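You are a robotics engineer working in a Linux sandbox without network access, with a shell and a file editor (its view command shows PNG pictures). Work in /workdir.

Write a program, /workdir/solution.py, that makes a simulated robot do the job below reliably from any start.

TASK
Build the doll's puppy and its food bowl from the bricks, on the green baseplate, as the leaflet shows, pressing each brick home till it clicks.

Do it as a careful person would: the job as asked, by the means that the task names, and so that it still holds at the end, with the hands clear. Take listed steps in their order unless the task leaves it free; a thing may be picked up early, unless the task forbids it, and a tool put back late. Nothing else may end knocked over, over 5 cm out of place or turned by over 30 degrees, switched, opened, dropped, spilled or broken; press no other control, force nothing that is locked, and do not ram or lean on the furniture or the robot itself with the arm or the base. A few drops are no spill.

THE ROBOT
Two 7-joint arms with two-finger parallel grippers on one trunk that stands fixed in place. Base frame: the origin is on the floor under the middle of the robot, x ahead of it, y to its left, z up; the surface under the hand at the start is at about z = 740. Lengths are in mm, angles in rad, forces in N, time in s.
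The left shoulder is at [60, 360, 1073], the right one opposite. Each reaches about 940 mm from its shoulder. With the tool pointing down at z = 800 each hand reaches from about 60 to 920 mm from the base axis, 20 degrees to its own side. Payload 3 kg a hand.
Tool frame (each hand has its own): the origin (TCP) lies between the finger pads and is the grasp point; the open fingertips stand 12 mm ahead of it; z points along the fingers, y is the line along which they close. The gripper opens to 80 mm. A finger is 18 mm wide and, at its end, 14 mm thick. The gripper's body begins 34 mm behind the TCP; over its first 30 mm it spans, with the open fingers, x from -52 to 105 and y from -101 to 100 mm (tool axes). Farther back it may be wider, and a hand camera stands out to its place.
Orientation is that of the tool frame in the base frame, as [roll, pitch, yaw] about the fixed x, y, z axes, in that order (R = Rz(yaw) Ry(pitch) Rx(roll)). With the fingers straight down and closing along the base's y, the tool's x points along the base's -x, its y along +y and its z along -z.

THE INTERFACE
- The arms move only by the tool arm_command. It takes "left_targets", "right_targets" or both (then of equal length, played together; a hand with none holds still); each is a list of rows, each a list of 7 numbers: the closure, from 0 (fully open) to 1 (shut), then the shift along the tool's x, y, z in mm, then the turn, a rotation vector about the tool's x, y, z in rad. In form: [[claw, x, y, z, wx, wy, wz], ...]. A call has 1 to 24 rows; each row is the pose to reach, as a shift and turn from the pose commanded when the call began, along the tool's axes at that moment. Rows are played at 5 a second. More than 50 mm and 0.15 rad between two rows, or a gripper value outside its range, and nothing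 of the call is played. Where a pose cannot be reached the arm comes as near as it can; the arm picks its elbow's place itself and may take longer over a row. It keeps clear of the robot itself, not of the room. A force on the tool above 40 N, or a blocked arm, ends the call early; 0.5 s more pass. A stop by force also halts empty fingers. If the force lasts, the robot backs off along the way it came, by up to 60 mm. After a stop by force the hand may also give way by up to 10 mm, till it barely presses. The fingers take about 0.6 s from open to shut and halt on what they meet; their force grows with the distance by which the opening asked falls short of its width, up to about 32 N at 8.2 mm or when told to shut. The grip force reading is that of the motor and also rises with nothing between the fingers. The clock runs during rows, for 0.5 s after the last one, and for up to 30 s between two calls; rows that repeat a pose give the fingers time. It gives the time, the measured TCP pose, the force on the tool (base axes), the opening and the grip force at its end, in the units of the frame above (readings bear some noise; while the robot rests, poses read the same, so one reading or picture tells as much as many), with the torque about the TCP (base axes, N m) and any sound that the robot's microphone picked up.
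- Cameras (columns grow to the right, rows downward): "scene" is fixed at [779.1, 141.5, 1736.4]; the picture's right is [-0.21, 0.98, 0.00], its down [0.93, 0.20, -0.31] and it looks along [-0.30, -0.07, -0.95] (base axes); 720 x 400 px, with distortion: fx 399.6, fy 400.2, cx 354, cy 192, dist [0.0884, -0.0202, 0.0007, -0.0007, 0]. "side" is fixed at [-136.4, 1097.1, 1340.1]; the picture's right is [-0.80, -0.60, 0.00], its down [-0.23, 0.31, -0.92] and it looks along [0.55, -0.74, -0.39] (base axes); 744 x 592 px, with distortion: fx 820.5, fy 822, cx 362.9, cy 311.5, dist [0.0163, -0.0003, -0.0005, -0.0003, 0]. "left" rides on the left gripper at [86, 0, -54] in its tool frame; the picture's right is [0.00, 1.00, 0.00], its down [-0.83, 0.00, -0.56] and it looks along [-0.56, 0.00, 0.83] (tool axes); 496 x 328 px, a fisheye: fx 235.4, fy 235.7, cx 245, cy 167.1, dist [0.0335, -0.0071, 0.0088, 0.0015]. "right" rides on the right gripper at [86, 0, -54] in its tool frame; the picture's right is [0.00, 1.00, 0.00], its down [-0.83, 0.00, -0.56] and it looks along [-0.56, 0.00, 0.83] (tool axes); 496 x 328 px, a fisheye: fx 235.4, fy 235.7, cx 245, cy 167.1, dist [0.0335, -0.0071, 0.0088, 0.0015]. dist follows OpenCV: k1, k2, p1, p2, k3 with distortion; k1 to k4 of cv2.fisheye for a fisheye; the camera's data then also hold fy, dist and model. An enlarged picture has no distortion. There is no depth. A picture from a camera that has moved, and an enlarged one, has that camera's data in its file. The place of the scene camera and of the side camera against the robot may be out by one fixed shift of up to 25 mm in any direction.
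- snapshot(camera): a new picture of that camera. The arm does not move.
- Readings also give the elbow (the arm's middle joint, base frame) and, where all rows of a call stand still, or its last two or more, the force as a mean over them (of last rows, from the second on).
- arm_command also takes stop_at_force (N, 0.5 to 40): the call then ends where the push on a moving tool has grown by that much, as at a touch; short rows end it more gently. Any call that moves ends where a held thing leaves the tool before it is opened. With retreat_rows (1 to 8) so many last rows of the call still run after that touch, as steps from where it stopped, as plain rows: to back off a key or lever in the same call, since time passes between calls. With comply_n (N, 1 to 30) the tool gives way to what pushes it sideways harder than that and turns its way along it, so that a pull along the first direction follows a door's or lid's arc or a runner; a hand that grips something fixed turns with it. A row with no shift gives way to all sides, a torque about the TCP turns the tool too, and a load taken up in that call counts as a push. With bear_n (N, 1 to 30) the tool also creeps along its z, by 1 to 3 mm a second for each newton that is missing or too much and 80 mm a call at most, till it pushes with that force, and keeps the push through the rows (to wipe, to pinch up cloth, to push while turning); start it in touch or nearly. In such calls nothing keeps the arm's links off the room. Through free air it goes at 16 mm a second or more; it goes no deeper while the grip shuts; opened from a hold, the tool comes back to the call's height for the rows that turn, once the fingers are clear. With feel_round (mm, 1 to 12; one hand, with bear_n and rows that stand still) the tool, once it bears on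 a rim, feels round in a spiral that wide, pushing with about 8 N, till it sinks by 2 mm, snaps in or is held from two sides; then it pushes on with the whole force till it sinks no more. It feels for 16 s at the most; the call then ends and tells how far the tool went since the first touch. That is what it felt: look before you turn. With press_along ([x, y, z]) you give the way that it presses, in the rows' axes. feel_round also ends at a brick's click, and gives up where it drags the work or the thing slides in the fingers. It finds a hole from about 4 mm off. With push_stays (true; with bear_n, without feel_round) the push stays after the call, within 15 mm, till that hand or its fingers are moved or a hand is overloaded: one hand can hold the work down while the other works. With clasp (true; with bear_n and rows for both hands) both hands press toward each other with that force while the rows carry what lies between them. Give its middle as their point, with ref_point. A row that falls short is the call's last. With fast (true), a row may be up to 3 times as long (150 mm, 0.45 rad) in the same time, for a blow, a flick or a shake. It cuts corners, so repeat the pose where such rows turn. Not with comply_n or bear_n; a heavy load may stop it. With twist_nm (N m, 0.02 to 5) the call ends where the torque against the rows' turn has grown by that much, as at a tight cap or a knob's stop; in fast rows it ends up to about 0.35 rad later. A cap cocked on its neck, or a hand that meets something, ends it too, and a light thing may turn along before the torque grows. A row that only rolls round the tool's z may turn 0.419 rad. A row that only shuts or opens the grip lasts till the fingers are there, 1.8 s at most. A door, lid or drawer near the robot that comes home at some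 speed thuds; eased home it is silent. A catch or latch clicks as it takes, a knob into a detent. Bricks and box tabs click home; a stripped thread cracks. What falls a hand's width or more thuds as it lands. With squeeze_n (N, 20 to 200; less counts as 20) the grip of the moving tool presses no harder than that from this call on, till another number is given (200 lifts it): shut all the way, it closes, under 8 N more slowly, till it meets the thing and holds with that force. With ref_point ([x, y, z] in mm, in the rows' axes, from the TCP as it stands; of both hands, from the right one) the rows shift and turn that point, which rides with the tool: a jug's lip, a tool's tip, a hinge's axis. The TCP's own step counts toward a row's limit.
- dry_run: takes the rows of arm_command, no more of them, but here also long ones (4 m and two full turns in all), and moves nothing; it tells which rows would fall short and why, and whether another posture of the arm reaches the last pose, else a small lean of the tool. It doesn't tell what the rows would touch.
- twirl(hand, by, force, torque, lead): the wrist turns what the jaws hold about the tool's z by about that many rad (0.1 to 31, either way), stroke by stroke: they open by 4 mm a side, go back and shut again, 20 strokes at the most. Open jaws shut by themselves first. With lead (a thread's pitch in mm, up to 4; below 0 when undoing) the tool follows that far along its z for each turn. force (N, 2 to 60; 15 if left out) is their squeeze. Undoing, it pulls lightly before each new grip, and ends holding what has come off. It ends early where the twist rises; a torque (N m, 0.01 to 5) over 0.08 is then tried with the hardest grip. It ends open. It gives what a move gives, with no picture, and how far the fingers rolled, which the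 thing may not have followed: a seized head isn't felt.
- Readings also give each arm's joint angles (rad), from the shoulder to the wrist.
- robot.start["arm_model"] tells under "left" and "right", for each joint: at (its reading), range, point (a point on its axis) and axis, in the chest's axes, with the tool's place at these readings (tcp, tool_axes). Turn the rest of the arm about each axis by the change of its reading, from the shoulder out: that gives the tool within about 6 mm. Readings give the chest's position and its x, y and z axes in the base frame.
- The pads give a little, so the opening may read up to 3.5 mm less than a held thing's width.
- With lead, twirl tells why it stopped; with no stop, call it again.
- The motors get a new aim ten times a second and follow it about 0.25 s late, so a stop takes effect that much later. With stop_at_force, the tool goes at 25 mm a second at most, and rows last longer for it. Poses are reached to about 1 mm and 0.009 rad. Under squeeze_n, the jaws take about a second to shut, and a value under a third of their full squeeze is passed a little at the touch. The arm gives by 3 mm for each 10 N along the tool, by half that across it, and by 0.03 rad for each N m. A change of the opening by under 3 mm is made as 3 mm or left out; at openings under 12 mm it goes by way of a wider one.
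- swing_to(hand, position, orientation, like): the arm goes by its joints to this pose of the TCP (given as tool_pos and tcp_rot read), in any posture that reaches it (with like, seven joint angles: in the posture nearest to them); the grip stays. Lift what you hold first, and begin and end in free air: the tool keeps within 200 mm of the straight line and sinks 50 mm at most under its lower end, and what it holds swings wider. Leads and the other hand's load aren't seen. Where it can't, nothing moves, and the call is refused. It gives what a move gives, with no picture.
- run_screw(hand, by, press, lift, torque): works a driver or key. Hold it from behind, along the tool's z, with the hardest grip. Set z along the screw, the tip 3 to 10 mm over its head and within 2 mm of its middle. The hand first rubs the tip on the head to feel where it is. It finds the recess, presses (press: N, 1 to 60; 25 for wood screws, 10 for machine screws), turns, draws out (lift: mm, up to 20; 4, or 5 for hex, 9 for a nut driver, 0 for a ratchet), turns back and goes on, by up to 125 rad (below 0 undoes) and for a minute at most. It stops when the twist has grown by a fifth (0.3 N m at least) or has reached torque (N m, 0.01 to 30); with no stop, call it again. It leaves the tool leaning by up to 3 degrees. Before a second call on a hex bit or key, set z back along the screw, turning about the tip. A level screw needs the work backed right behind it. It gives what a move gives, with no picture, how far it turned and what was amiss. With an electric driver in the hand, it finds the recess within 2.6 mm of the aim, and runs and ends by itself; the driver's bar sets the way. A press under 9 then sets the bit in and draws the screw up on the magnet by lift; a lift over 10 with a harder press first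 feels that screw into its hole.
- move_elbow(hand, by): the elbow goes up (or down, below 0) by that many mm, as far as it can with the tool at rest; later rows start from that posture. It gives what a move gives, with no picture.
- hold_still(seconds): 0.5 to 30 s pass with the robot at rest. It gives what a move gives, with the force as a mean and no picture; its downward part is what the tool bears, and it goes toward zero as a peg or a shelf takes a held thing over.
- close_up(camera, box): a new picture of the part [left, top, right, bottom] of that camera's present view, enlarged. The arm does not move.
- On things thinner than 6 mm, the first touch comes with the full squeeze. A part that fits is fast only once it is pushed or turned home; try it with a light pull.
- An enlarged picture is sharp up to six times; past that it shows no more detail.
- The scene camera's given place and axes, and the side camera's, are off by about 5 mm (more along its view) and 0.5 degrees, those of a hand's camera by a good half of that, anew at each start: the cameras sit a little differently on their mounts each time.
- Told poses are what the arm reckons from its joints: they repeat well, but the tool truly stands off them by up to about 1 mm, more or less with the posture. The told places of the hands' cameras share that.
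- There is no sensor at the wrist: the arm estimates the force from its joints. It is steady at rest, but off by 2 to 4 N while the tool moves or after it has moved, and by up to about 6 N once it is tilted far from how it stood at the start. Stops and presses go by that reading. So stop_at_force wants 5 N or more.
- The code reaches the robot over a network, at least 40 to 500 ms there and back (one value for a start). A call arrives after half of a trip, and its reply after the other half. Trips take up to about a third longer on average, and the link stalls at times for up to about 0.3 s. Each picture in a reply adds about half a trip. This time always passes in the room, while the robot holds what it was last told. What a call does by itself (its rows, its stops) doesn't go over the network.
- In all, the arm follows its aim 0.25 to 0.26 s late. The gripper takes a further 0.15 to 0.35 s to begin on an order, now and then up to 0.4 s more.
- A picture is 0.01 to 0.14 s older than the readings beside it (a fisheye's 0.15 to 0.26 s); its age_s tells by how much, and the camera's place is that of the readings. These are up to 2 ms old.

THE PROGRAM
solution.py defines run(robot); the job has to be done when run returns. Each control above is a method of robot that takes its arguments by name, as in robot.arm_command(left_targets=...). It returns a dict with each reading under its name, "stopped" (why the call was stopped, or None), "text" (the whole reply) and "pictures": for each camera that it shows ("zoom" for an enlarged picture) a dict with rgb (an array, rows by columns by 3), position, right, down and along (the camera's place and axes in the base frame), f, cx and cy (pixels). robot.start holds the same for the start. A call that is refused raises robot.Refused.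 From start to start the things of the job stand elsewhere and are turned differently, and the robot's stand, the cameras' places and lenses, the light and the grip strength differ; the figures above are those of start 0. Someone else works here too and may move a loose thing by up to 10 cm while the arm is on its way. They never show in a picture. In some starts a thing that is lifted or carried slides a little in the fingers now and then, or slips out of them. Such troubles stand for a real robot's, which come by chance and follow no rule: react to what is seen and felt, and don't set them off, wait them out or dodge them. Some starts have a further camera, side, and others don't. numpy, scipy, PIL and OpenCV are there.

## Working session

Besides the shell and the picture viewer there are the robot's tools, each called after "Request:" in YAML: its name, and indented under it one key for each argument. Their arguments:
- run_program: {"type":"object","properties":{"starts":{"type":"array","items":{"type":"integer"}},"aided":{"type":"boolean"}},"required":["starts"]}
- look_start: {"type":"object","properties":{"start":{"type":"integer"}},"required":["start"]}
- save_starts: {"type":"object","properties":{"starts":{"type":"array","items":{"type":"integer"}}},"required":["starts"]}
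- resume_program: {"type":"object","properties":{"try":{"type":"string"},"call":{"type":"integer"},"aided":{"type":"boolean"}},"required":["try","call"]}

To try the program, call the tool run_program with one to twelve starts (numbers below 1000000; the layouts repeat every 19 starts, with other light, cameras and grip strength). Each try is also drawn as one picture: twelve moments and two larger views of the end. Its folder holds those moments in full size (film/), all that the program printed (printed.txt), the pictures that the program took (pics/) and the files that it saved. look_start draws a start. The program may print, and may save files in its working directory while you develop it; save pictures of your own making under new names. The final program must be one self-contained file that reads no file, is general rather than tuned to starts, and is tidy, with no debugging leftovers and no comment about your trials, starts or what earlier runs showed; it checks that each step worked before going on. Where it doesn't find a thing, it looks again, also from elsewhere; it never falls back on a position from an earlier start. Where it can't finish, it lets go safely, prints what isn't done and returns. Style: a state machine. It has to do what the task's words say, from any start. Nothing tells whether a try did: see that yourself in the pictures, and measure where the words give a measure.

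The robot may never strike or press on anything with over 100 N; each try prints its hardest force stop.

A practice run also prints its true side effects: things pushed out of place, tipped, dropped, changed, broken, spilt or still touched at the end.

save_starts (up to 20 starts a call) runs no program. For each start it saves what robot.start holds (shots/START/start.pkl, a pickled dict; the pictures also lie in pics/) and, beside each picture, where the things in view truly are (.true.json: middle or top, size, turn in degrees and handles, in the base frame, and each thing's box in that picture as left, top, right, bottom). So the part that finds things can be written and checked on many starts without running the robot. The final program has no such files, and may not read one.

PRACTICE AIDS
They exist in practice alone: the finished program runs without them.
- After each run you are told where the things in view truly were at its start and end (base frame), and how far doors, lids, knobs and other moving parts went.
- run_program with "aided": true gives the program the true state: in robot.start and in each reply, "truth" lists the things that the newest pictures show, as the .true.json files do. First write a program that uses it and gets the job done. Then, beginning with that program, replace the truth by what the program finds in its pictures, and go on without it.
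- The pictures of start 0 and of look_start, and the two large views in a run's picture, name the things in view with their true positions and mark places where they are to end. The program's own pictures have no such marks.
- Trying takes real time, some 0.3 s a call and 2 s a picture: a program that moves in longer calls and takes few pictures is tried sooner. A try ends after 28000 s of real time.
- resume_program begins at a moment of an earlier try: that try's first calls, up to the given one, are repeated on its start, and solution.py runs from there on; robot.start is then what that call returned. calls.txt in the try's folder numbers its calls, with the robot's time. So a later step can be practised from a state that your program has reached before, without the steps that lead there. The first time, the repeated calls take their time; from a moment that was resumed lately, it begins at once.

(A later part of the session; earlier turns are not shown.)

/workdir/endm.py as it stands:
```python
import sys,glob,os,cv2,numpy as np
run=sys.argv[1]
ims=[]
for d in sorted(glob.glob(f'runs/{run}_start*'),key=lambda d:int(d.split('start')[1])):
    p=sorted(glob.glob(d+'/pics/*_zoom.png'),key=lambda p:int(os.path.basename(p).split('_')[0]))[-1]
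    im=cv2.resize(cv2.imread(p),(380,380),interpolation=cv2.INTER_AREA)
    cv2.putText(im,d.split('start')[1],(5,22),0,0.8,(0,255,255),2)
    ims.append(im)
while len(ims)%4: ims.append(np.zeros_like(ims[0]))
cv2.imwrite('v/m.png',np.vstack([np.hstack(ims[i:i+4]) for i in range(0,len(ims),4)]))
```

```bash
cd /workdir && sed -n 280,526p src/f_builder.py; cat src/z_dev.py
```

```text
        self.table.take_surroundings(scans)
        if self.surveys > 1:
            self.suspect(scans, self.table.missing(), self.table.base)
        return self.next_search()

    def hunt(self):
        """Looks closely at a place where a missing piece may lie, in whatever pose."""
        table, (kind, place) = self.table, self.suspects.pop(0)
        views = self.look_round(place)
        piece = find_stray(views, kind, place, table.known(), table.bodies()) if len(views) > 1 else None
        if piece is not None:
            table.admit(piece)
        return self.next_search()

    def choose(self):
        self.joints_before = None
        if self.unfast > 2:
            print("the puppy has come apart")
            return State.FINISH
        if self.unfast > 0 and self.mends < MOST_MENDS:
            print("a piece is loose on its seat")
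            self.mends += 1
            self.attempts, self.presses = self.mends, self.table.presses()
            return State.MEND
        if not self.table.open_seats or self.detours > MOST_DETOURS:
            return State.FINISH
        self.job = self.table.next_job()
        if self.job is not None:
            return State.REACH
        if self.surveys < 2 * len(SURVEY_SHIFTS):
            return State.SURVEY
        print(f"no {self.table.open_seats[0].kind.name} can be found and taken")
        return State.FINISH

    def reach(self):
        job, hand, table = self.job, self.job.hand, self.table
        piece, expected, planned = job.piece, job.piece.kind, job.source
        hand.opening = job.opening
        table.tried.append(job.tool)
        self.travel(hand, drawn_back(job.tool))
        if not piece.astray:
            view, seen = self.look_at_piece(hand, piece)
            if seen.score < CLEARLY:
                table.loose.remove(piece)
                raise Trouble(f"the {expected.name} is not where it was")
            piece.kind, piece.pose, piece.score = seen.kind, seen.pose, seen.score
            job.source = seen.pose_like(planned)
            if (seen.kind is not expected or np.linalg.norm(offset(planned, job.source)[3:]) > 0.2
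                    or clearance(job.tool, job.opening, table.obstacles(piece)) < 0):
                return State.CHOOSE
            self.sighting = view, self.edges_of(piece, view, job.source)
            hand.move(drawn_back(job.tool, 24))
        return State.SLIDE if job.sliding else State.GRASP

    def slide(self):
        job, hand = self.job, self.job.hand
        self.table.loose.remove(job.piece)
        self.detours += 1
        hand.touch_down(drawn_back(job.tool, 4.5), stride=6)
        hand.play(hand.route(job.tool, job.spot @ job.grip.hold, stride=4), stop_at_force=14)
        return State.RECOVER

    def grasp(self):
        job, hand, kind = self.job, self.job.hand, self.job.piece.kind
        self.table.loose.remove(job.piece)
        hand.touch_down(job.tool)
        source = job.source if job.piece.astray else self.see_source()
        hand.set_opening(0)
        if not (hand.holding if job.piece.astray else -3.6 < hand.width - job.grip.width < 1.5):
            raise Trouble(f"the fingers did not close on the {kind.name}")
        self.table.tried.pop()
        unsquared = offset(hand.pose, source @ job.grip.hold)
        self.taken = self.held = moved(np.eye(4), unsquared * [1, 0, 1, 0, 1, 0]) @ inverse(job.grip.hold)
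        self.attempts, self.tamps, self.skew = 0, 0, 0.0
        if job.piece.astray:
            hand.move(raised(hand.pose, 6), drawn_back(raised(hand.pose, 6)), stop_at_force=15)
        return State.APPROACH if job.seat else State.SET_DOWN

    def set_down(self):
        job, hand, piece = self.job, self.job.hand, self.job.piece
        if job.spot is None:
            job.spot = next(islice(self.table.set_downs(job), 5 * self.attempts, None), job.source)
        tool = job.spot @ job.grip.hold
        self.travel(hand, raised(tool, 32))
        seen = not piece.astray and self.see_load(
            hand.photograph(apply(hand.pose @ self.held, piece.kind.shape.hull), 14.0))
        tool = raised(tool, max(0.0, TABLE + 0.4 - apply(tool @ self.held, piece.kind.shape.hull)[:, 2].min()))
        hand.touch_down(tool, short=30)
        hand.set_opening(job.opening)
        pose, self.held = hand.pose @ self.held, None
        hand.move(drawn_back(hand.pose), stride=12)
        self.detours += 1
        if seen and pose[2, 3] < TABLE + 3:
            self.table.loose.append(Piece(piece.kind, levelled(pose, TABLE), piece.score))
            return State.CHOOSE
        self.suspects = [(piece.kind, pose[:3, 3])]
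        return State.HUNT

    def approach(self):
        job, hand, table = self.job, self.job.hand, self.table
        gap = max(30.0, table.top + 14 - job.seat.pose[2, 3])
        self.target = table.base @ job.seat.pose
        if hand.slack(self.over_seat(0)) < 2:
            return State.SET_DOWN
        self.travel(hand, self.over_seat(gap))
        self.look_at_baseplate(hand)
        self.target = table.base @ job.seat.pose
        self.sight()
        if room_at_seat(self.over_seat(0), job.grip, table.obstacles()) < -0.5:
            return State.SET_DOWN
        return State.ALIGN

    def align(self):
        hand, seat = self.job.hand, self.job.seat
        self.attempts += 1
        if self.attempts > MOST_ATTEMPTS:
            raise Trouble(f"the {seat.kind.name} does not go in")
        for gap, stand_off in ((BRICK + 6, 2.0), (10.0, 1.6), (HOVER, 1.2)):
            if self.misfit()[2] > gap + 3:
                hand.touch_down(self.over_seat(gap, stand_off), stride=8)
                self.sight()
        if np.linalg.norm(self.misfit()[3:]) > ROW_TURN:
            raise Trouble(f"the {seat.kind.name} has turned in the fingers")
        for tolerance in np.arange(0.25, 0.6, 0.04):
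            wanted = self.over_seat(HOVER + max(0.0, self.skew / 1.5), 0.3) @ shift(x=self.skew)
            error = offset(wanted @ self.held, hand.pose @ self.held)
            if np.hypot(*error[:2]) + 0.7 * abs(error[5]) * max(seat.kind.shape.half) < tolerance:
                break
            hand.nudge(wanted)
        if self.table.open_side(seat).any():
            hand.sink(0.0, (self.over_seat(0, -0.5) - self.over_seat(0, 0.3))[:2, 3])
        return State.PRESS

    def press(self):
        hand = self.job.hand
        hover, idle = hand.aim, hand.push
        self.joints_before = self.joints
        hand.sink(self.misfit()[2] - 3.0)
        self.sight()
        for _ in range(3):
            before = self.gap()
            self.push_home(idle, self.job.seat.studs, lambda: self.gap() < (1.5 if self.all_fast else -1.5))
            hand.bear_down(min(0.0, hand.aim[2, 3] - hand.pose[2, 3] + 1.5))
            self.sight()
            if self.all_fast or abs(self.gap()) < 1.3:
                return State.RELEASE
            if self.gap() > max(3.0, before - 0.5):
                self.skew = np.clip(1.5 * (self.misfit()[2] - PERCHED), -self.attempts, self.attempts)
                self.skew += (0, 0, 0.5, -0.5)[self.attempts % 4]
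                break
        hand.sink(hand.aim[2, 3] - hover[2, 3])
        self.sight()
        return State.ALIGN

    def release(self):
        hand = self.job.hand
        hand.set_opening(self.job.grip.width + RELEASE)
        self.held = None
        hand.move(raised(hand.pose, 34), stride=12)
        return State.VERIFY

    def verify(self):
        hand, table, seat = self.job.hand, self.table, self.job.seat
        shape = seat.kind.shape
        view = hand.photograph(np.vstack([apply(raised(self.target, up), shape.hull) for up in (0, -BRICK)]), 14.0)
        self.target = self.see_seat(view, seat, self.target, [(shape, self.target)])
        edges = visible_edges(view, [(shape, np.eye(4))], self.target, table.bodies())
        pose = refine_pose([(view, edges)], self.target, self.target, [1, 1, 1, 0.01, 0.01, 0.02], 1.5)
        error = np.linalg.norm(offset(self.target, pose)[:3]) if balanced_support(view, edges, pose) > 0.3 else np.inf
        if not self.all_fast and error < 4 and self.tamps < 2:
            return State.TAMP
        if error > 1.5:
            raise Trouble(f"the {seat.kind.name} does not sit on its seat")
        table.base = levelled(self.target @ inverse(seat.pose), TABLE)
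        table.built.append(seat)
        self.surveys = 0
        return State.CHOOSE

    def tamp(self):
        """Presses a piece that is on its seat, but not yet fast, with the shut fingers."""
        job, shape = self.job, self.job.seat.kind.shape
        self.tamps += 1
        self.attempts += 1
        on_top = self.target @ shift(*shape.crown, shape.top - tip_height(shape)) @ job.grip.hold
        self.press_from_above(on_top, job.seat.studs, lambda: self.all_fast)
        job.hand.set_opening(job.grip.width + RELEASE)
        return State.VERIFY

    def mend(self):
        """Presses one built piece after another, and those under it, till whatever is loose has clicked."""
        if self.unfast <= 0 or not self.presses:
            return State.CHOOSE
        job = self.job = self.presses.pop(0)
        self.travel(job.hand, raised(job.tool, TABLE + self.table.top + TIP + 24 - job.tool[2, 3]))
        job.hand.set_opening(WIDEST / 2)
        self.look_at_baseplate(job.hand)
        job.source = self.table.base @ job.seat.pose
        self.press_from_above(job.tool, max(seat.studs for seat in PLAN), lambda: self.unfast <= 0)
        return State.MEND

    def recover(self):
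        for hand in self.hands:
            hand.come_to_rest()
        if self.job is None:
            return State.SURVEY
        job, hand = self.job, self.job.hand
        holding = self.held is not None and hand.holding and not self.all_fast
        fallen = not holding and (self.held is not None or job.piece.astray)
        if not holding:
            self.held = None
            if hand.holding:
                hand.set_opening(hand.width + RELEASE)
        if self.all_fast and job.seat in self.table.open_seats:
            self.table.built.append(job.seat)
        self.joints_before, last = None, hand.pose
        if last[2, 3] < SURVEY_HEIGHT - 60:
            hand.move(raised(last, 35) if holding else drawn_back(raised(last, 3), 32))
        scans = self.scan_round(hand, last)
        if fallen:
            self.table.locate_baseplate(scans)
        else:
            self.table.take_stock(scans)
        if not holding:
            self.suspect(scans, [job.piece.kind], last)
            return self.next_search()
        self.attempts, job.spot = self.attempts + 1, None
        return State.APPROACH if job.seat and self.attempts < 4 else State.SET_DOWN

    def finish(self):
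        for hand in self.hands:
            with suppress(Trouble, self.robot.Refused):
                if self.held is not None and hand is self.job.hand:
                    hand.touch_down(raised(hand.pose, TABLE - hand.pose[2, 3]), np.inf, stride=2.5)
                    hand.set_opening(hand.width + RELEASE)
                    self.held = None
                    hand.move(drawn_back(hand.pose))
            with suppress(Trouble, self.robot.Refused):
                self.park(hand)
        for seat in self.table.open_seats:
            print(f"not done: step {seat.step}, {seat.kind.name}")
        if self.unfast > 0:
            print(f"not done: {self.unfast} of the pieces did not click home")
        return State.DONE


def run(robot):
    Builder(robot).run()


# ================================================================ DEV HOOKS
import time as _t, pickle as _pk, builtins as _b, traceback as _tb
np.set_printoptions(precision=2, suppress=True, linewidth=220)
_LOG = open('log.txt', 'w'); _STOCK = open('stock.txt', 'w'); _REC = []; _S = {'calls': 0, 't': 0, 'truth': None, 'state': '', 'b': None, 'T0': _t.time()}
def log(*a):
    if _S.get('sup'): a = (*a, 'pic', *_S.pop('sup'))
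    _b.print('%6.1f' % _S['t'], *a, file=_LOG, flush=True)
def print(*a):
    log('PRINT', *a)
    if 'not done' not in str(a[0]): _say('%.0f' % _S['t'], *[str(x)[:110] for x in a])
def _say(*a):
    _S['said'] = _S.get('said', 0) + 1
    if _S['said'] <= DEV.get('lines', 8): _b.print(*a)
def _ps(p): return '[%.1f %.1f %.1f | %.1f]' % (*p[:3, 3], np.degrees(heading(p)))
def _wrap(cls, name, after):
    f = getattr(cls, name) if cls else globals()[name]
    def g(*a, **k):
        r = f(*a, **k); after(r, *a, **k); return r
    setattr(cls, name, g) if cls else globals().__setitem__(name, g)
class _Robot:
    def __init__(s, r): s.r = r; s.start = r.start; s.Refused = r.Refused
    def __getattr__(s, name):
        f = getattr(s.r, name)
        def g(**k):
            _S['calls'] += 1; r = f(**k); _S['t'] = r.get('t', _S['t'])
            if 'left_tool_pos' in r: _S['last'] = r
            if r.get('truth'): _S['truth'] = r['truth']
            ex = [l for l in r['text'].split('\n') if 'heard' in l or 'stopped' in l or 'short' in l or 'bear' in l]
            if name == 'arm_command':
                side = 'left' if 'left_targets' in k else 'right'
                log('   cmd', side[0], len(k[side + '_targets']), {a: b for a, b in k.items() if 'targets' not in a} or '', r[side + '_tool_pos'], 'F', r[side + '_wrist_force'], 'w', r[side + '_width'], 'j', *np.round(r[side + '_joint angles'], 1), *ex)
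            elif ex: log('   ', name, *ex)
            return r
        return g
def _err():
    b = _S['b']; h = b.job.hand.pose; F = level(*b.target[:3, 3], heading(h) + np.pi)
    e = offset(b.target, h @ b.held); M = F[:3, :3].T @ b.target[:3, :3]
    return np.r_[M @ e[:3], M @ e[3:] * 1e3]
_wrap(Hand, 'sink', lambda r, h, d, *a: _S['b'].held is not None and _S['state'] == 'press' and log('   SUNK %.1f' % d, _err(), 'clicks', max(0, _S['b'].joints - _S['b'].joints_before), 'F', h.push, 'gap %.1f' % _S['b'].gap()))
_wrap(Builder, 'align', lambda r, b: log('   ALIGNED', PLAN.index(b.job.seat), _err()))
def _photo(v, h, *a):
    b = _S['b']; n = len(_REC); v.n = n
    _REC.append(dict(n=n, state=_S['state'], jpg=cv2.imencode('.jpg', v.rgb, [1, 93])[1], pose=v.pose, f=v.focal, c=v.centre, tool=h.pose, w=h.width, side=h.side,
                     held=b.held, taken=b.taken, kind=b.job and KINDS.index(b.job.piece.kind), seat=b.job and b.job.seat and PLAN.index(b.job.seat), hold=b.job and b.job.grip.hold, target=b.target, base=b.table.base, built=[PLAN.index(s) for s in b.table.built], fits=[], loose=[(KINDS.index(p.kind), p.pose) for p in b.table.loose], tag=_S.get('tag')))
_wrap(Hand, 'photograph', _photo)
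def _sup(r, v, e, p):
    if hasattr(v, 'n'): _REC[v.n]['fits'].append((r, v.project(apply(p, e.points)).astype(np.float16), p))
    if hasattr(v, 'n') and _S['state'] != 'reach': _S.setdefault('sup', []).append('%d:%.2f' % (v.n, r))
_wrap(None, 'balanced_support', _sup)
_wrap(Builder, 'look_at_piece', lambda r, b, h, p: log('   seen pic', len(_REC) - 1, r[1].kind.name, '%.2f' % r[1].score, _ps(r[1].pose), 'expected', _ps(p.pose)))
_wrap(Builder, 'sight', lambda r, b, **k: log('   sight err', _err(), 'held', offset(inverse(b.job.grip.hold), b.held) * [1, 1, 1, 1e3, 1e3, 1e3], 'gap %.1f' % b.gap(), 'seat', offset(b.table.base @ b.job.seat.pose, b.target) * [1, 1, 1, 1e3, 1e3, 1e3]))
_wrap(Builder, 'grasp', lambda r, b: b.held is not None and log('   TAKEN', offset(np.eye(4), b.taken @ b.job.grip.hold) * [1, 1, 1, 1e3, 1e3, 1e3], 'z %.2f' % ((b.job.hand.pose @ b.taken)[2, 3] - TABLE)))
def _seeload(b, v, f=Builder.see_load):
    t = b.taken
    try: return f(b, v)
    finally:
        if b.taken is not t: log('   SLID', offset(np.eye(4), b.taken @ inverse(t)) * [1, 1, 1, 1e3, 1e3, 1e3], 'w', b.job.hand.width)
Builder.see_load = _seeload
_wrap(Hand, 'calibrate', lambda r, h: log('   calibrated', r, h.mount[:3, 3]))
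def _stock(r, t, scans):
    log('   stock', None if t.base is None else _ps(t.base), 'missing', [k.name for k in t.missing()], len(t.loose))
    _b.print(*['%s %s %.2f' % (p.kind.name, _ps(p.pose), p.score) for p in t.loose], '', sep='\n', file=_STOCK, flush=True)
_wrap(Table, 'take_stock', _stock)
def _tilt(p): return np.degrees(np.arccos(np.clip(p[2, 2], -1, 1)))
def _stray(p, views, kind, place, known, build):
    m = 'HUNT %s at %s pics %d.. -> %s' % (kind.name, place[:2].round(), views[0].n, p and '%s tilt %.0f score %.2f' % (_ps(p.pose), _tilt(p.pose), p.score))
    log('  ', m); _say('%.0f' % _S['t'], m)
    _REC[views[0].n]['hunt'] = (KINDS.index(kind), place, [((KINDS + [BASEPLATE]).index(k.kind), k.pose) for k in known], p and p.pose, len(views), _S['truth'])
_wrap(None, 'find_stray', _stray)
_wrap(Table, 'locate_baseplate', lambda r, t, scans: (log('   base', t.base is not None and _ps(t.base)), _S.setdefault('scans', []).append([(cv2.imencode('.jpg', p.rgb, [1, 95])[1], p.pose, p.focal, p.centre, p.gripper) for p, l in scans])))
def _job(j, t):
    if j and j.piece.astray: log('   RESCUE tilt %.0f -> %.0f lean %.0f/%.0f side %.2f share %.2f shove %d' % (_tilt(j.source), _tilt(j.spot), 180 - _tilt(j.tool), 180 - _tilt(j.spot @ j.grip.hold), j.hand.side_lean(j.tool), pad_share(j.piece.kind.shape, j.grip.hold, 0), j.sliding))
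    if j: log('   JOB', j.hand.side, j.piece.kind.name, _ps(j.source @ j.grip.hold), 'seat', j.seat and PLAN.index(j.seat), 'spot', j.spot is not None and _ps(j.spot), 'cost %.0f grip %.0f w %.0f open %.0f slack %.0f' % (j.cost, j.grip.cost, j.grip.width, j.opening, j.hand.slack(j.source @ j.grip.hold)))
_wrap(Table, 'next_job', _job)
import io as _io, zlib as _zl, base64 as _b64
_NAMED = [*PLAN, *KINDS, BASEPLATE, *[k.shape for k in KINDS]]; _BIG = {}; _STATES = {}
class _P(_pk.Pickler):
    def persistent_id(s, o):
        if isinstance(o, type) and globals().get(o.__name__) is o and o.__module__ == __name__: return ('g', o.__name__)
        if isinstance(o, State): return ('r', 1)
        if isinstance(o, (Seat, Kind, Shape)): return ('n', [x is o for x in _NAMED].index(True))
        if isinstance(o, _Robot): return ('r', 0)
        if isinstance(o, View): return ('r', 1)
        if isinstance(o, np.ndarray) and o.size > 3000: _BIG[id(o)] = o; return ('b', id(o))
class _U(_pk.Unpickler):
    def persistent_load(s, p): return {'g': globals(), 'n': _NAMED, 'r': [s.robot, None], 'b': s.big}[p[0]][p[1]]
def _state(name):
    f = getattr(Builder, name)
    def g(b):
        _S['state'] = name; _S['b'] = b; log(name.upper(), '(real %.0f call %d)' % (_t.time() - _S['T0'], _S['calls']))
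        buf = _io.BytesIO(); _P(buf).dump(b); _STATES[_S['calls'], name] = buf.getvalue()
        if name == 'choose' and len(b.table.built) >= DEV.get('stop', 99) or b.detours > DEV.get('troubles', 99) and name != 'finish': return State.FINISH
        try: return f(b)
        except Exception as e:
            if not isinstance(e, Trouble): log(_tb.format_exc()); _say('EXC', _tb.format_exc()[-200:])
            raise
    setattr(Builder, name, g)
DEV = {}
#EXPERIMENT
for _s in State:
    if _s is not State.DONE: _state(_s.name.lower())
def run(robot):
    try:
        if 'resume' in DEV:
            _S['calls'], name, blob, big = _pk.loads(_zl.decompress(_b64.b64decode(DEV['resume'])))
            u = _U(_io.BytesIO(blob)); u.robot = _Robot(robot); u.big = big; b = _S['b'] = u.load(); b.detours = 0
            DEV.get('patch', id)(b); b.state = State[DEV.get('state', name).upper()]; b.run()
        else: DEV.get('make', Builder)(_Robot(robot)).run()
    except Exception:
        log(_tb.format_exc()); _b.print(_tb.format_exc()[-900:])
    finally:
        _pk.dump(dict(rec=_REC, scans=_S.get('scans')), open('rec.pkl', 'wb'))
        _pk.dump((_STATES, _BIG), open('states.pkl', 'wb'))
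        _b.print('built', len(_S['b'].table.built), 'troubles', _S['b'].detours, 'real %.0f' % (_t.time() - _S['T0']))
```

```bash
cd /workdir && ls runs | tail -15; ls runs/053_start89; sed -n 1,140p runs/053_start89/calls.txt | cut -c1-150 | sed -n 60,100p; cat runs/053_start89/printed.txt | head; cat ed.py; cat rp.py; cat probe_head.py | head -60
```

```text
053_start86
053_start87
053_start88
053_start89
053_start90
053_start91
053_start92
053_start93
053_start94
053_start95
053_start96
054_start89
056_start89
057_start89
058_start89
calls.txt
film
film.png
pics
printed.txt
solution.py
60 68.3 s close_up
61 68.6 s close_up
62 71.2 s arm_command
63 71.3 s close_up
64 71.6 s close_up
65 71.9 s close_up
66 72.2 s close_up
67 72.5 s close_up
68 72.8 s close_up
69 89.6 s arm_command
70 95.1 s arm_command
71 97.6 s arm_command
72 97.7 s close_up
73 101.0 s arm_command
74 101.2 s close_up
75 104.6 s arm_command
76 104.8 s close_up
77 108.2 s arm_command
78 109.3 s move_elbow
79 109.5 s close_up
80 144.8 s arm_command
81 146.6 s move_elbow
82 152.1 s arm_command
83 155.6 s arm_command
84 158.0 s arm_command
85 160.2 s arm_command
86 161.4 s hold_still
87 162.6 s hold_still
88 163.7 s arm_command
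89 166.2 s arm_command
90 167.1 s arm_command
91 168.1 s move_elbow
92 169.0 s arm_command
93 169.8 s arm_command
94 171.0 s hold_still
95 172.2 s hold_still
96 173.3 s arm_command
97 174.2 s arm_command
98 175.1 s arm_command
99 176.1 s move_elbow
100 177.0 s arm_command
grasp: the fingers did not close on the white 2x2 brick
recover: the right hand fell short
recover: the right hand fell short
recover: the right hand fell short
recover: the right hand fell short
recover: the right hand fell short
recover: the right hand fell short
recover: the right hand fell short
recover: the right hand fell short
recover: the right hand fell short
def sub(path, old, new):
    s=open(path).read(); assert s.count(old)==1, (path, old, s.count(old))
    open(path,'w').write(s.replace(old,new))
def between(path, a, b, new):
    s=open(path).read(); i=s.index(a); j=s.index(b,i) if b else len(s)
    open(path,'w').write(s[:i]+new+s[j:])
A,V,C,D,P,B,Z=['src/'+n+'.py' for n in 'a_model b_vision c_finding d_arm e_planning f_builder z_dev'.split()]
# replay of an unaided run's pictures offline: b, views = replay(run, start, upto_state_count)
from dv import *
import json, glob
class Fake:
    Refused = RuntimeError
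    def __init__(s, start): s.start = pickle.load(open('/workdir/shots/%d/start.pkl' % start, 'rb'))
def replay(run, start, widths={}):
    files = sorted(glob.glob('/workdir/runs/%s/pics/*_zoom.json' % run), key=lambda f: int(f.split('/')[-1].split('_')[0]))
    b = Builder(Fake(start)); views = []
    for h in b.hands: h.told = h.mount.copy()
    def photograph(h, points, margin=0.0):
        f = files[len(views)]; p = json.load(open(f))
        h.pose = camera_pose(p) @ inverse(h.told)
        v = View(cv2.imread(f[:-4] + 'png')[..., ::-1].copy(), h.pose @ h.mount, p['f'], (p['cx'], p['cy']), (h.pose, h.width)); views.append(v); return v
    def play(h, poses, **k): h.pose = h.aim = poses[-1]; h.width = min(h.opening, 79.9)
    Hand.photograph = photograph; Hand.play = play; Hand.raise_elbow = Hand.untwist = lambda h: None
    return b, views
def ps(p): return '[%.0f %.0f %.0f | %.0f tilt %.0f]' % (*p[:3, 3], np.degrees(heading(p)), np.degrees(np.arccos(np.clip(p[2, 2], -1, 1))))
if __name__ == '__main__':
    b, views = replay(sys.argv[1], int(sys.argv[2]))
    while b.state not in (State.REACH, State.FINISH):
        s = b.state; b.state = getattr(b, s.name.lower())()
        print(s, len(views), 'missing', [k.name for k in b.table.missing()], [(k.name, p.round()) for k, p in b.suspects])
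        if s in (State.SURVEY, State.HUNT): print('   ', '; '.join('%s %s %.2f' % (p.kind.name, ps(p.pose), p.score) for p in b.table.loose if p.score < 0.5 or p.kind.colour == 'white' or p.astray))
    print(b.job.hand.side, b.job.piece.kind.name, ps(b.job.tool), b.job.sliding)

def mk(robot, side='left'):
    h = Hand.__new__(Hand); h.robot, h.side, h.heard = robot, side, Counter()
    h.sign = 1 if side == 'left' else -1; h.shoulder = np.array([60.0, 360.0 * h.sign, 1073.0])
    h.note(robot.start); h.aim = h.pose; h.opening = h.width
    h.heard.clear()
    note = h.note
    def g(r):
        note(r); h.last = r
    h.note = g
    return h
def say(h, tag):
    r = h.last
    print(tag, r[h.side + '_tool_pos'], 'F', r[h.side + '_wrist_force'], 'T', r[h.side + '_torque'], 'w', h.width, *[l for l in r['text'].splitlines() if l.startswith('heard')])
def tamp(h, above, dx, dy, force, stroke=4.0, z=884.0, tag='', yielding=True):
    at = above @ shift(dx, dy, above[2, 3] - z)
    h.set_opening(0); h.move(raised(at, 14)); h.touch_down(raised(at, 2.0), stride=6); idle = h.push
    for _ in range(12):
        lack = force - (h.push - idle)
        if lack < 0: break
        n = sum(h.heard.values())
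        (h.bear_down if yielding else h.sink)(min(stroke, 1 + lack / STIFFNESS))
        if sum(h.heard.values()) > n: say(h, tag + ' stroke')
    say(h, tag + ' end')
    h.move(raised(at, 14), stride=6); say(h, tag + ' up')
```

```bash
cd /workdir && python3 endm.py 053 && cat dv.py t3.py t4.py t5.py
```

```text
import pickle,time,sys,glob
exec(''.join(open(f).read() for f in sorted(glob.glob('/workdir/src/[a-y]_*.py'))))
np.set_printoptions(precision=2,suppress=True,linewidth=200)
def campose(p):
    T=np.eye(4);M=np.stack([p['right'],p['down'],p['along']],1);U,_,V=np.linalg.svd(M);T[:3,:3]=U@V;T[:3,3]=p['position'];return T
def mkview(p,corr=np.eye(4)): return View(p['rgb'],campose(p)@corr,p['f'],(p['cx'],p['cy']))
def tool(r):
    T=np.eye(4);T[:3,:3]=r['R'];T[:3,3]=r['p'];return T
def draw(view,items,k=2,gain=1.3):
    im=cv2.convertScaleAbs(cv2.resize(view.rgb,None,fx=k,fy=k,interpolation=cv2.INTER_CUBIC),alpha=gain)
    for n,(e,pose) in enumerate(items):
        for u in view.project(apply(pose,e.points)):
            cv2.circle(im,tuple(int(round(((x+.5)*k-.5)*16)) for x in u),14,[(0,255,255),(255,0,255),(0,255,0),(255,255,0)][n%4],-1,cv2.LINE_AA,4)
    return im
def save(ims,cols,name='m'):
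    h=max(i.shape[0] for i in ims);w=max(i.shape[1] for i in ims)
    o=np.zeros((h*((len(ims)+cols-1)//cols),w*cols,3),np.uint8)
    for n,i in enumerate(ims): o[h*(n//cols):h*(n//cols)+i.shape[0],w*(n%cols):w*(n%cols)+i.shape[1]]=i
    cv2.imwrite(f'/workdir/v/{name}.png',o[...,::-1])
LC=np.array([(200,170,120),(255,255,255),(255,120,0),(255,230,0),(110,50,10),(220,0,0),(255,100,200),(0,0,255),(0,160,0),(30,30,30),(90,0,90)],np.uint8)
def annotate(pv,found,labels=None):
    im=cv2.convertScaleAbs(pv.rgb,alpha=1.2) if labels is None else LC[labels]
    im=np.ascontiguousarray(im)
    for p in found:
        o=outline(pv,*p.body);cv2.polylines(im,[o],True,(0,255,255),1)
        cv2.putText(im,'%s %.2f'%(p.kind.name,p.score),(int(o[:,0].min())-20,int(o[:,1].min())-3),0,.42,(0,0,160),1,cv2.LINE_AA)
    return im
from rp import *
import dv
b, views = replay('053_start89', 89)
b.calibrate()
S = []
ts = Table.take_stock
def take(t, scans): S.append(scans); ts(t, scans)
Table.take_stock = take
for k in range(2):
    b.survey()
    for plan, labels in S[-1]:
        lab = np.where(silhouettes(plan, b.table.bodies()), UNSEEN, labels)
        print(k, wood_colour(plan.rgb), '; '.join('%s %s %.2f' % (p.kind.name[:9], ps(p.pose), p.score) for p in find_pieces(plan, lab) if p.kind.colour == 'white'))
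pickle.dump([[(p.rgb, p.pose, p.focal, p.centre, p.gripper, l) for p, l in s] for s in S], open('/tmp/s89.pkl', 'wb'))
ims = []
for plan, labels in S[0][::2]: ims += [cv2.resize(plan.rgb, None, fx=.48, fy=.48, interpolation=cv2.INTER_AREA), cv2.resize(LC[labels], None, fx=.48, fy=.48, interpolation=cv2.INTER_AREA)]
save(ims, 2)
from dv import *
S = [[(View(*p[:5]), p[5]) for p in s] for s in pickle.load(open('/tmp/s89.pkl', 'rb'))]
ims = []
for k in range(2):
    plan, labels = S[k][2]
    c, r = np.int32(plan.project(np.array([429., -304, 750]))); w = (slice(r - 90, r + 90), slice(c - 90, c + 90))
    view = plan.crop(*w); lab = labels[w]
    ims += [cv2.resize(cv2.convertScaleAbs(view.rgb, alpha=1.6), None, fx=2, fy=2), cv2.resize(LC[lab], None, fx=2, fy=2)]
    print(view.rgb[85:95, 85:95].mean((0, 1)), view.rgb[5:25, 5:25].mean((0, 1)))
    blob = np.uint8(lab == 1); print(blob.sum())
    scale = plan.scale([0, 0, TABLE])
    for pose in match_outline(view, blob, SQUARE_BRICK):
        p = fit_piece(view, WHITE_2X2, pose, 3.0); inside = silhouettes(view, [p.body])
        rim = cv2.dilate(inside, disc(5 * scale)) > cv2.dilate(inside, disc(1.5 * scale))
        print(p.score, p.pose[:2, 3], np.bincount(lab[rim], minlength=11) / rim.sum())
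save(ims, 4)
from rp import *
b, views = replay('053_start89', 89)
b.calibrate(); b.survey()
print('; '.join('%s %s %.2f' % (p.kind.name, ps(p.pose)[:9], p.score) for p in sorted(b.table.loose, key=lambda p: p.score)[:6]))
b.state = b.survey(); print(b.state, [k.name for k in b.table.missing()], [(k.name, p.round()) for k, p in b.suspects])
b.state = b.hunt(); print(b.state, [(p.kind.name, ps(p.pose), p.score) for p in b.table.loose if p.astray])
if b.state is State.CHOOSE:
    b.choose(); j = b.job; print(j.hand.side, j.piece.kind.name, ps(j.tool), j.tool[:3, :3], j.sliding, j.hand.slack(j.tool), j.hand.side_lean(j.tool), j.hand.roll(j.tool))
pickle.dump([(v.rgb, v.pose, v.focal, v.centre, v.gripper) for v in views[-4:]], open('/tmp/h89.pkl', 'wb'))
ims = []
for v in views[-4:]:
    ims.append(draw(v, [(visible_edges(v, [(p.kind.shape, np.eye(4))], p.pose, []), p.pose) for p in b.table.loose if p.astray], k=0.76))
for v in views[-4:]: ims.append(cv2.resize(LC[colour_labels(v)], None, fx=.76, fy=.76))
save(ims, 4)
```

View /workdir/v/m.png

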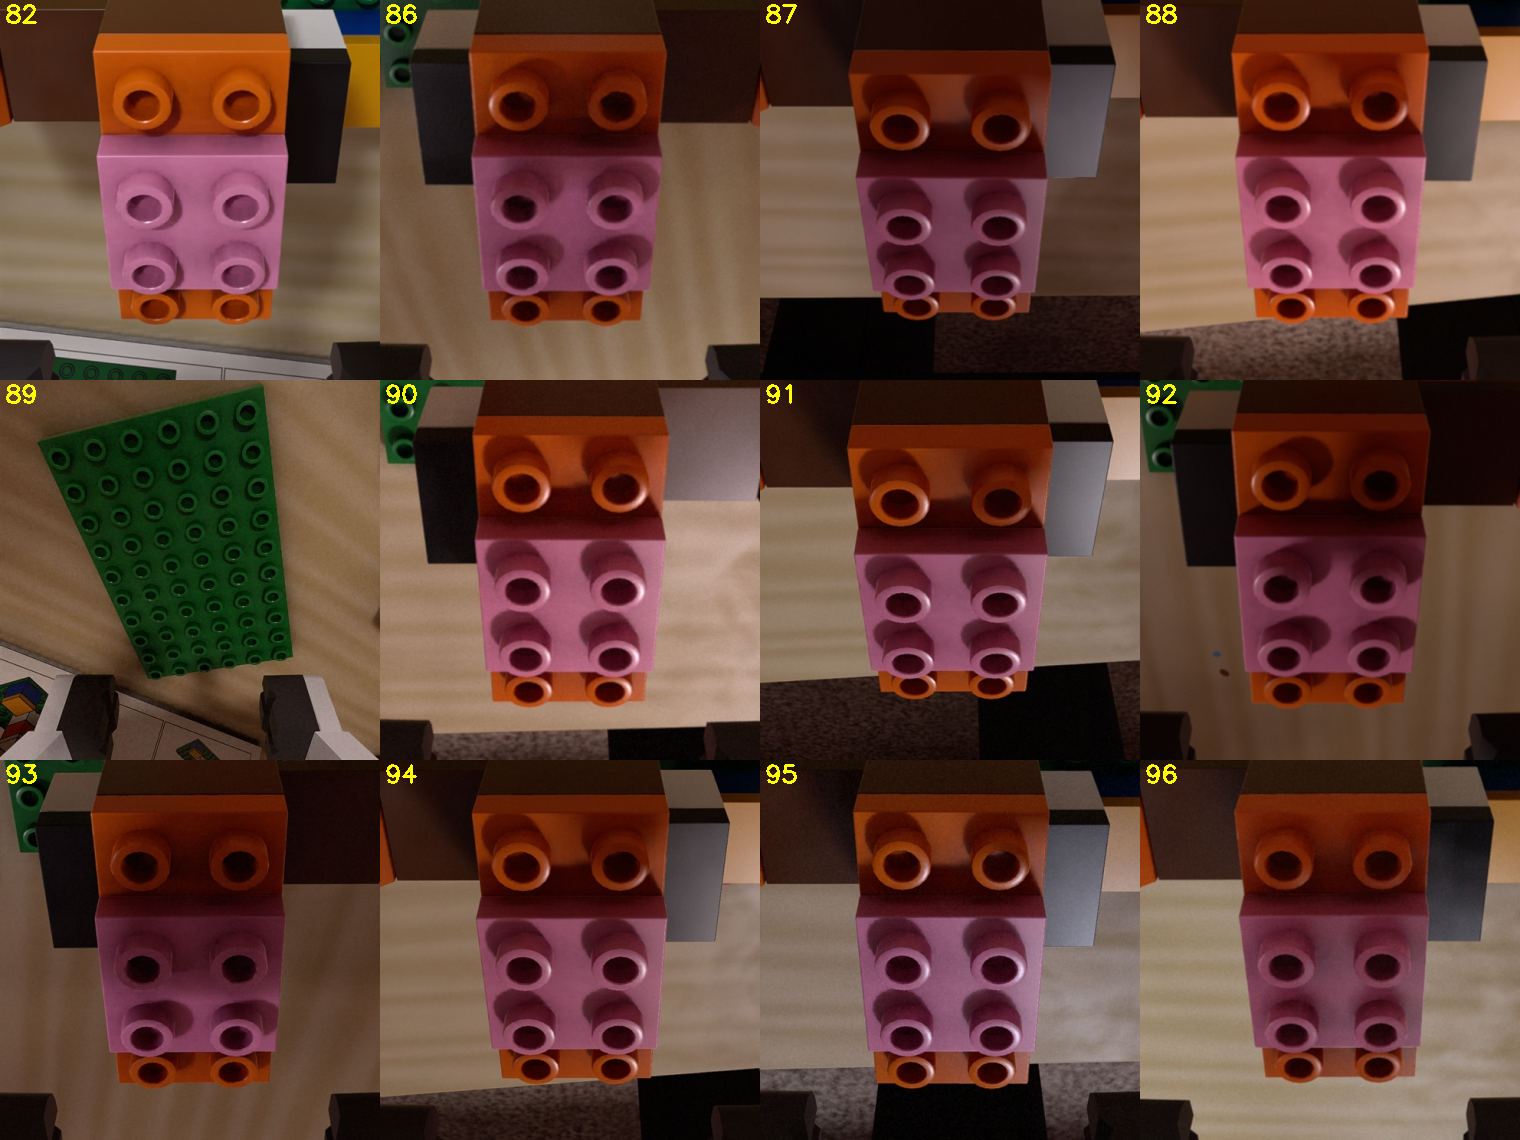

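```bash
cd /workdir && ls runs/05[4-8]_start89; for r in 054 056 057 058; do echo == $r; cat runs/${r}_start89/printed.txt | cut -c1-260 | head -12; done; cat xp.py; ls runs/053_start89/pics | wc -l
```

```text
runs/054_start89:
calls.txt
film
film.png
log.txt
pics
printed.txt
rec.pkl
solution.py
states.pkl
stock.txt

runs/056_start89:
calls.txt
film
film.png
printed.txt
solution.py

runs/057_start89:
calls.txt
film
film.png
printed.txt
solution.py

runs/058_start89:
calls.txt
film
film.png
printed.txt
solution.py
== 054
built 1 troubles 0 real 105
== 056
t: 6.2
left_tool_pos: [595.6, 265.1, 993.9]
left_tcp_rot: [-3.142, 0.0, 3.141]
left_wrist_force: [-0.1, 0.0, -0.1]
left_mean force: [-0.03, 0.02, 0.03]
left_torque: [0.0, -0.01, 0.0]
left_width: 39.9
left_grasp_force: 0.0
left_joint angles: [0.091, 0.079, 0.084, 2.182, -0.009, 0.881, 0.18]
left_elbow: [166.1, 343.0, 1382.0]
right_tool_pos: [531.0, -274.5, 1084.5]
right_tcp_rot: [3.141, 0.0, 3.142]
== 057
['right_tool_pos: [717.6, 14.8, 788.0]', 'right_tcp_rot: [-2.682, -0.613, 0.1]', 'right_torque: [-0.03, 0.12, 0.29]', 'right_width: 0.0', 'right_joint angles: [0.394, 1.122, -0.106, 1.182, -1.874, -0.398, -0.965]', 'right_elbow: [358.9, -244.9, 1136.0]', "righ
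== 058
['right_tool_pos: [697.9, -19.8, 863.4]', 'right_tcp_rot: [-2.796, -0.503, -0.503]', 'right_torque: [-0.22, 0.08, -0.03]', 'right_width: 0.0', 'right_joint angles: [0.831, 1.044, -0.524, 1.056, -2.855, -0.572, 0.888]', 'right_elbow: [299.1, -160.0, 1170.1]', '
def run(robot):
    h = mk(robot)
    h.set_opening(0); h.sink(-20.0)
    h.move(shift(600, 150, 1050) @ turn(z=heading(h.pose)) @ FINGERS_DOWN, stride=15); say(h, 'up')
    p = h.pose
    best = max((shift(*p[:3, 3]) @ turn(*(ax * 1.0)) @ shift(*-p[:3, 3]) @ p for ax in (np.array([0, -1.0, 0]),)), key=h.slack)
    for k in range(1, 9):
        q = shift(*p[:3, 3] + [0, 0, 15 * k]) @ turn(y=-0.3 * k) @ shift(*-p[:3, 3]) @ p
        step = offset(h.aim, q)
        try: h.play([moved(h.aim, step * f) for f in (0.25, 0.5, 0.75, 1, 1)])
        except Exception as e: print(e); break
        print(k, 'tool z', h.pose[:3, 2].round(2), dict(h.heard), [l for l in h.last['text'].splitlines() if l.startswith('heard')])
    r = robot.arm_command(left_targets=[[1, 0, 0, 20 * (k % 2), 0, 0, 0] for k in range(1, 13)]); print([l for l in r['text'].splitlines() if l.startswith('heard')])
    robot.hold_still(seconds=2)
    for c in ('side', 'scene', 'left'):
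        try: robot.snapshot(camera=c)
        except Exception as e: print(c, e)
120
## 038 (final_038.py, src_038; holding check): unaided 60,61,62,64,66,67,1013,20482,314159,271828,161803,999999 -> 12/12
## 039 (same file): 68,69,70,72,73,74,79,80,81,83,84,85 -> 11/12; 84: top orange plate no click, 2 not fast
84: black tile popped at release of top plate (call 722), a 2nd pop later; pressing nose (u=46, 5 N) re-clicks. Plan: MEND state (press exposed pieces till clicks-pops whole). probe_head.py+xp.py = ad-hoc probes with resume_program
84: pops at calls 720 (ease off) and 722 (release); puppy lifts whole by top plate, nothing falls when upside down; 2nd joint unknown. x6.py = fake pops to exercise MEND
052: x6 (fake pops, MEND) 10/10, no side effects
053: final_053.py (= src_053, with MEND): unaided 82,86-96
053: 11/12. 82 real mend OK. 89 FAILED: first grasp 'fingers did not close', then 'right hand fell short' x43
89 causes (rp.py = offline replay of a run's pics; t5.py): shaded white brick dropped by is_gone in 2nd survey; phantom stray at picture edge vs leaflet; right arm stuck at a joint limit, recover loops.
 plan: is_gone also needs edges absent; shaded white palette entry; off-centre stray -> second look; swing_to fallback when stuck
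```

```bash
cd /workdir && for r in $(ls runs | cut -d_ -f1 | sort -u | awk '$1>=34'); do echo $r $(ls -d runs/${r}_start* | sed 's/.*start//' | tr '\n' ' ') pics $(ls runs/${r}_start*/pics 2>/dev/null | wc -l) rec $(ls runs/${r}_start*/rec.pkl 2>/dev/null | wc -l); done | awk '$NF>0 || $(NF-2)>0'; ls shots | tr '\n' ' '; df -h /workdir | tail -1; ls runs/053_start90/pics | head -8; ls runs/053_start90/pics | wc -l
```

```text
034 49 50 51 52 53 54 55 56 57 58 59 65 pics 6307 rec 0
035 123457 250001 333334 404040 5003 52 555556 600613 70707 777778 888889 910111 pics 6077 rec 12
036 38 39 40 41 42 43 44 45 46 47 48 71 pics 5347 rec 0
037 30 31 32 33 34 35 36 63 75 76 77 78 pics 6277 rec 0
038 1013 161803 20482 271828 314159 60 61 62 64 66 67 999999 pics 5865 rec 0
039 68 69 70 72 73 74 79 80 81 83 84 85 pics 5911 rec 0
044 84 pics 120 rec 1
045 84 pics 72 rec 1
050 84 pics 6 rec 0
051 84 pics 6 rec 0
052 0 1 12 15 18 2 3 5 8 9 pics 5255 rec 10
053 82 86 87 88 89 90 91 92 93 94 95 96 pics 5879 rec 0
054 89 pics 84 rec 1
0 1 10 11 12 123457 13 14 15 16 17 18 2 250001 3 333334 4 404040 5 5003 555556 6 600613 7 70707 777778 8 888889 89 9 910111 999999 /dev/vda        252G   19G   63G  23% /
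000_left.json
000_left.png
000_right.json
000_right.png
000_scene.json
000_scene.png
000_side.json
000_side.png
476
```

Request:
save_starts:
  starts: [82,86,87,88,90,91,92,93,94,95,96,68,69,70,72,73,74,79,80,81]

```text
shots/82: start.pkl, pics/000_scene.true.json, pics/000_right.true.json, pics/000_left.true.json, pics/000_side.true.json
shots/86: start.pkl, pics/000_scene.true.json, pics/000_right.true.json, pics/000_left.true.json, pics/000_side.true.json
shots/87: start.pkl, pics/000_scene.true.json, pics/000_right.true.json, pics/000_left.true.json, pics/000_side.true.json
shots/88: start.pkl, pics/000_scene.true.json, pics/000_right.true.json, pics/000_left.true.json, pics/000_side.true.json
shots/90: start.pkl, pics/000_scene.true.json, pics/000_right.true.json, pics/000_left.true.json, pics/000_side.true.json
shots/91: start.pkl, pics/000_scene.true.json, pics/000_right.true.json, pics/000_left.true.json, pics/000_side.true.json
shots/92: start.pkl, pics/000_scene.true.json, pics/000_right.true.json, pics/000_left.true.json, pics/000_side.true.json
shots/93: start.pkl, pics/000_scene.true.json, pics/000_right.true.json, pics/000_left.true.json, pics/000_side.true.json
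shots/94: start.pkl, pics/000_scene.true.json, pics/000_right.true.json, pics/000_left.true.json, pics/000_side.true.json
shots/95: start.pkl, pics/000_scene.true.json, pics/000_right.true.json, pics/000_left.true.json, pics/000_side.true.json
shots/96: start.pkl, pics/000_scene.true.json, pics/000_right.true.json, pics/000_left.true.json, pics/000_side.true.json
shots/68: start.pkl, pics/000_scene.true.json, pics/000_right.true.json, pics/000_left.true.json, pics/000_side.true.json
shots/69: start.pkl, pics/000_scene.true.json, pics/000_right.true.json, pics/000_left.true.json, pics/000_side.true.json
shots/70: start.pkl, pics/000_scene.true.json, pics/000_right.true.json, pics/000_left.true.json, pics/000_side.true.json
shots/72: start.pkl, pics/000_scene.true.json, pics/000_right.true.json, pics/000_left.true.json, pics/000_side.true.json
shots/73: start.pkl, pics/000_scene.true.json, pics/000_right.true.json, pics/000_left.true.json, pics/000_side.true.json
shots/74: start.pkl, pics/000_scene.true.json, pics/000_right.true.json, pics/000_left.true.json, pics/000_side.true.json
shots/79: start.pkl, pics/000_scene.true.json, pics/000_right.true.json, pics/000_left.true.json, pics/000_side.true.json
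shots/80: start.pkl, pics/000_scene.true.json, pics/000_right.true.json, pics/000_left.true.json, pics/000_side.true.json
shots/81: start.pkl, pics/000_scene.true.json, pics/000_right.true.json, pics/000_left.true.json, pics/000_side.true.json
```

Request:
save_starts:
  starts: [83,84,85,1013,161803,20482,271828,314159,60,61,62,64,66,67,30,31,32,33,34,35]

```text
shots/83: start.pkl, pics/000_scene.true.json, pics/000_right.true.json, pics/000_left.true.json, pics/000_side.true.json
shots/84: start.pkl, pics/000_scene.true.json, pics/000_right.true.json, pics/000_left.true.json, pics/000_side.true.json
shots/85: start.pkl, pics/000_scene.true.json, pics/000_right.true.json, pics/000_left.true.json, pics/000_side.true.json
shots/1013: start.pkl, pics/000_scene.true.json, pics/000_right.true.json, pics/000_left.true.json, pics/000_side.true.json
shots/161803: start.pkl, pics/000_scene.true.json, pics/000_right.true.json, pics/000_left.true.json, pics/000_side.true.json
shots/20482: start.pkl, pics/000_scene.true.json, pics/000_right.true.json, pics/000_left.true.json, pics/000_side.true.json
shots/271828: start.pkl, pics/000_scene.true.json, pics/000_right.true.json, pics/000_left.true.json, pics/000_side.true.json
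shots/314159: start.pkl, pics/000_scene.true.json, pics/000_right.true.json, pics/000_left.true.json, pics/000_side.true.json
shots/60: start.pkl, pics/000_scene.true.json, pics/000_right.true.json, pics/000_left.true.json, pics/000_side.true.json
shots/61: start.pkl, pics/000_scene.true.json, pics/000_right.true.json, pics/000_left.true.json, pics/000_side.true.json
shots/62: start.pkl, pics/000_scene.true.json, pics/000_right.true.json, pics/000_left.true.json, pics/000_side.true.json
shots/64: start.pkl, pics/000_scene.true.json, pics/000_right.true.json, pics/000_left.true.json, pics/000_side.true.json
shots/66: start.pkl, pics/000_scene.true.json, pics/000_right.true.json, pics/000_left.true.json, pics/000_side.true.json
shots/67: start.pkl, pics/000_scene.true.json, pics/000_right.true.json, pics/000_left.true.json, pics/000_side.true.json
shots/30: start.pkl, pics/000_scene.true.json, pics/000_right.true.json, pics/000_left.true.json, pics/000_side.true.json
shots/31: start.pkl, pics/000_scene.true.json, pics/000_right.true.json, pics/000_left.true.json, pics/000_side.true.json
shots/32: start.pkl, pics/000_scene.true.json, pics/000_right.true.json, pics/000_left.true.json, pics/000_side.true.json
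shots/33: start.pkl, pics/000_scene.true.json, pics/000_right.true.json, pics/000_left.true.json, pics/000_side.true.json
shots/34: start.pkl, pics/000_scene.true.json, pics/000_right.true.json, pics/000_left.true.json, pics/000_side.true.json
shots/35: start.pkl, pics/000_scene.true.json, pics/000_right.true.json, pics/000_left.true.json, pics/000_side.true.json
```

Request:
save_starts:
  starts: [36,63,75,76,77,78,38,39,40,41,42,43,44,45,46,47,48,71,52,65]

```text
shots/36: start.pkl, pics/000_scene.true.json, pics/000_right.true.json, pics/000_left.true.json, pics/000_side.true.json
shots/63: start.pkl, pics/000_scene.true.json, pics/000_right.true.json, pics/000_left.true.json, pics/000_side.true.json
shots/75: start.pkl, pics/000_scene.true.json, pics/000_right.true.json, pics/000_left.true.json, pics/000_side.true.json
shots/76: start.pkl, pics/000_scene.true.json, pics/000_right.true.json, pics/000_left.true.json, pics/000_side.true.json
shots/77: start.pkl, pics/000_scene.true.json, pics/000_right.true.json, pics/000_left.true.json, pics/000_side.true.json
shots/78: start.pkl, pics/000_scene.true.json, pics/000_right.true.json, pics/000_left.true.json, pics/000_side.true.json
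shots/38: start.pkl, pics/000_scene.true.json, pics/000_right.true.json, pics/000_left.true.json, pics/000_side.true.json
shots/39: start.pkl, pics/000_scene.true.json, pics/000_right.true.json, pics/000_left.true.json, pics/000_side.true.json
shots/40: start.pkl, pics/000_scene.true.json, pics/000_right.true.json, pics/000_left.true.json, pics/000_side.true.json
shots/41: start.pkl, pics/000_scene.true.json, pics/000_right.true.json, pics/000_left.true.json, pics/000_side.true.json
shots/42: start.pkl, pics/000_scene.true.json, pics/000_right.true.json, pics/000_left.true.json, pics/000_side.true.json
shots/43: start.pkl, pics/000_scene.true.json, pics/000_right.true.json, pics/000_left.true.json, pics/000_side.true.json
shots/44: start.pkl, pics/000_scene.true.json, pics/000_right.true.json, pics/000_left.true.json, pics/000_side.true.json
shots/45: start.pkl, pics/000_scene.true.json, pics/000_right.true.json, pics/000_left.true.json, pics/000_side.true.json
shots/46: start.pkl, pics/000_scene.true.json, pics/000_right.true.json, pics/000_left.true.json, pics/000_side.true.json
shots/47: start.pkl, pics/000_scene.true.json, pics/000_right.true.json, pics/000_left.true.json, pics/000_side.true.json
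shots/48: start.pkl, pics/000_scene.true.json, pics/000_right.true.json, pics/000_left.true.json, pics/000_side.true.json
shots/71: start.pkl, pics/000_scene.true.json, pics/000_right.true.json, pics/000_left.true.json, pics/000_side.true.json
shots/52: start.pkl, pics/000_scene.true.json, pics/000_right.true.json, pics/000_left.true.json, pics/000_side.true.json
shots/65: start.pkl, pics/000_scene.true.json, pics/000_right.true.json, pics/000_left.true.json, pics/000_side.true.json
```

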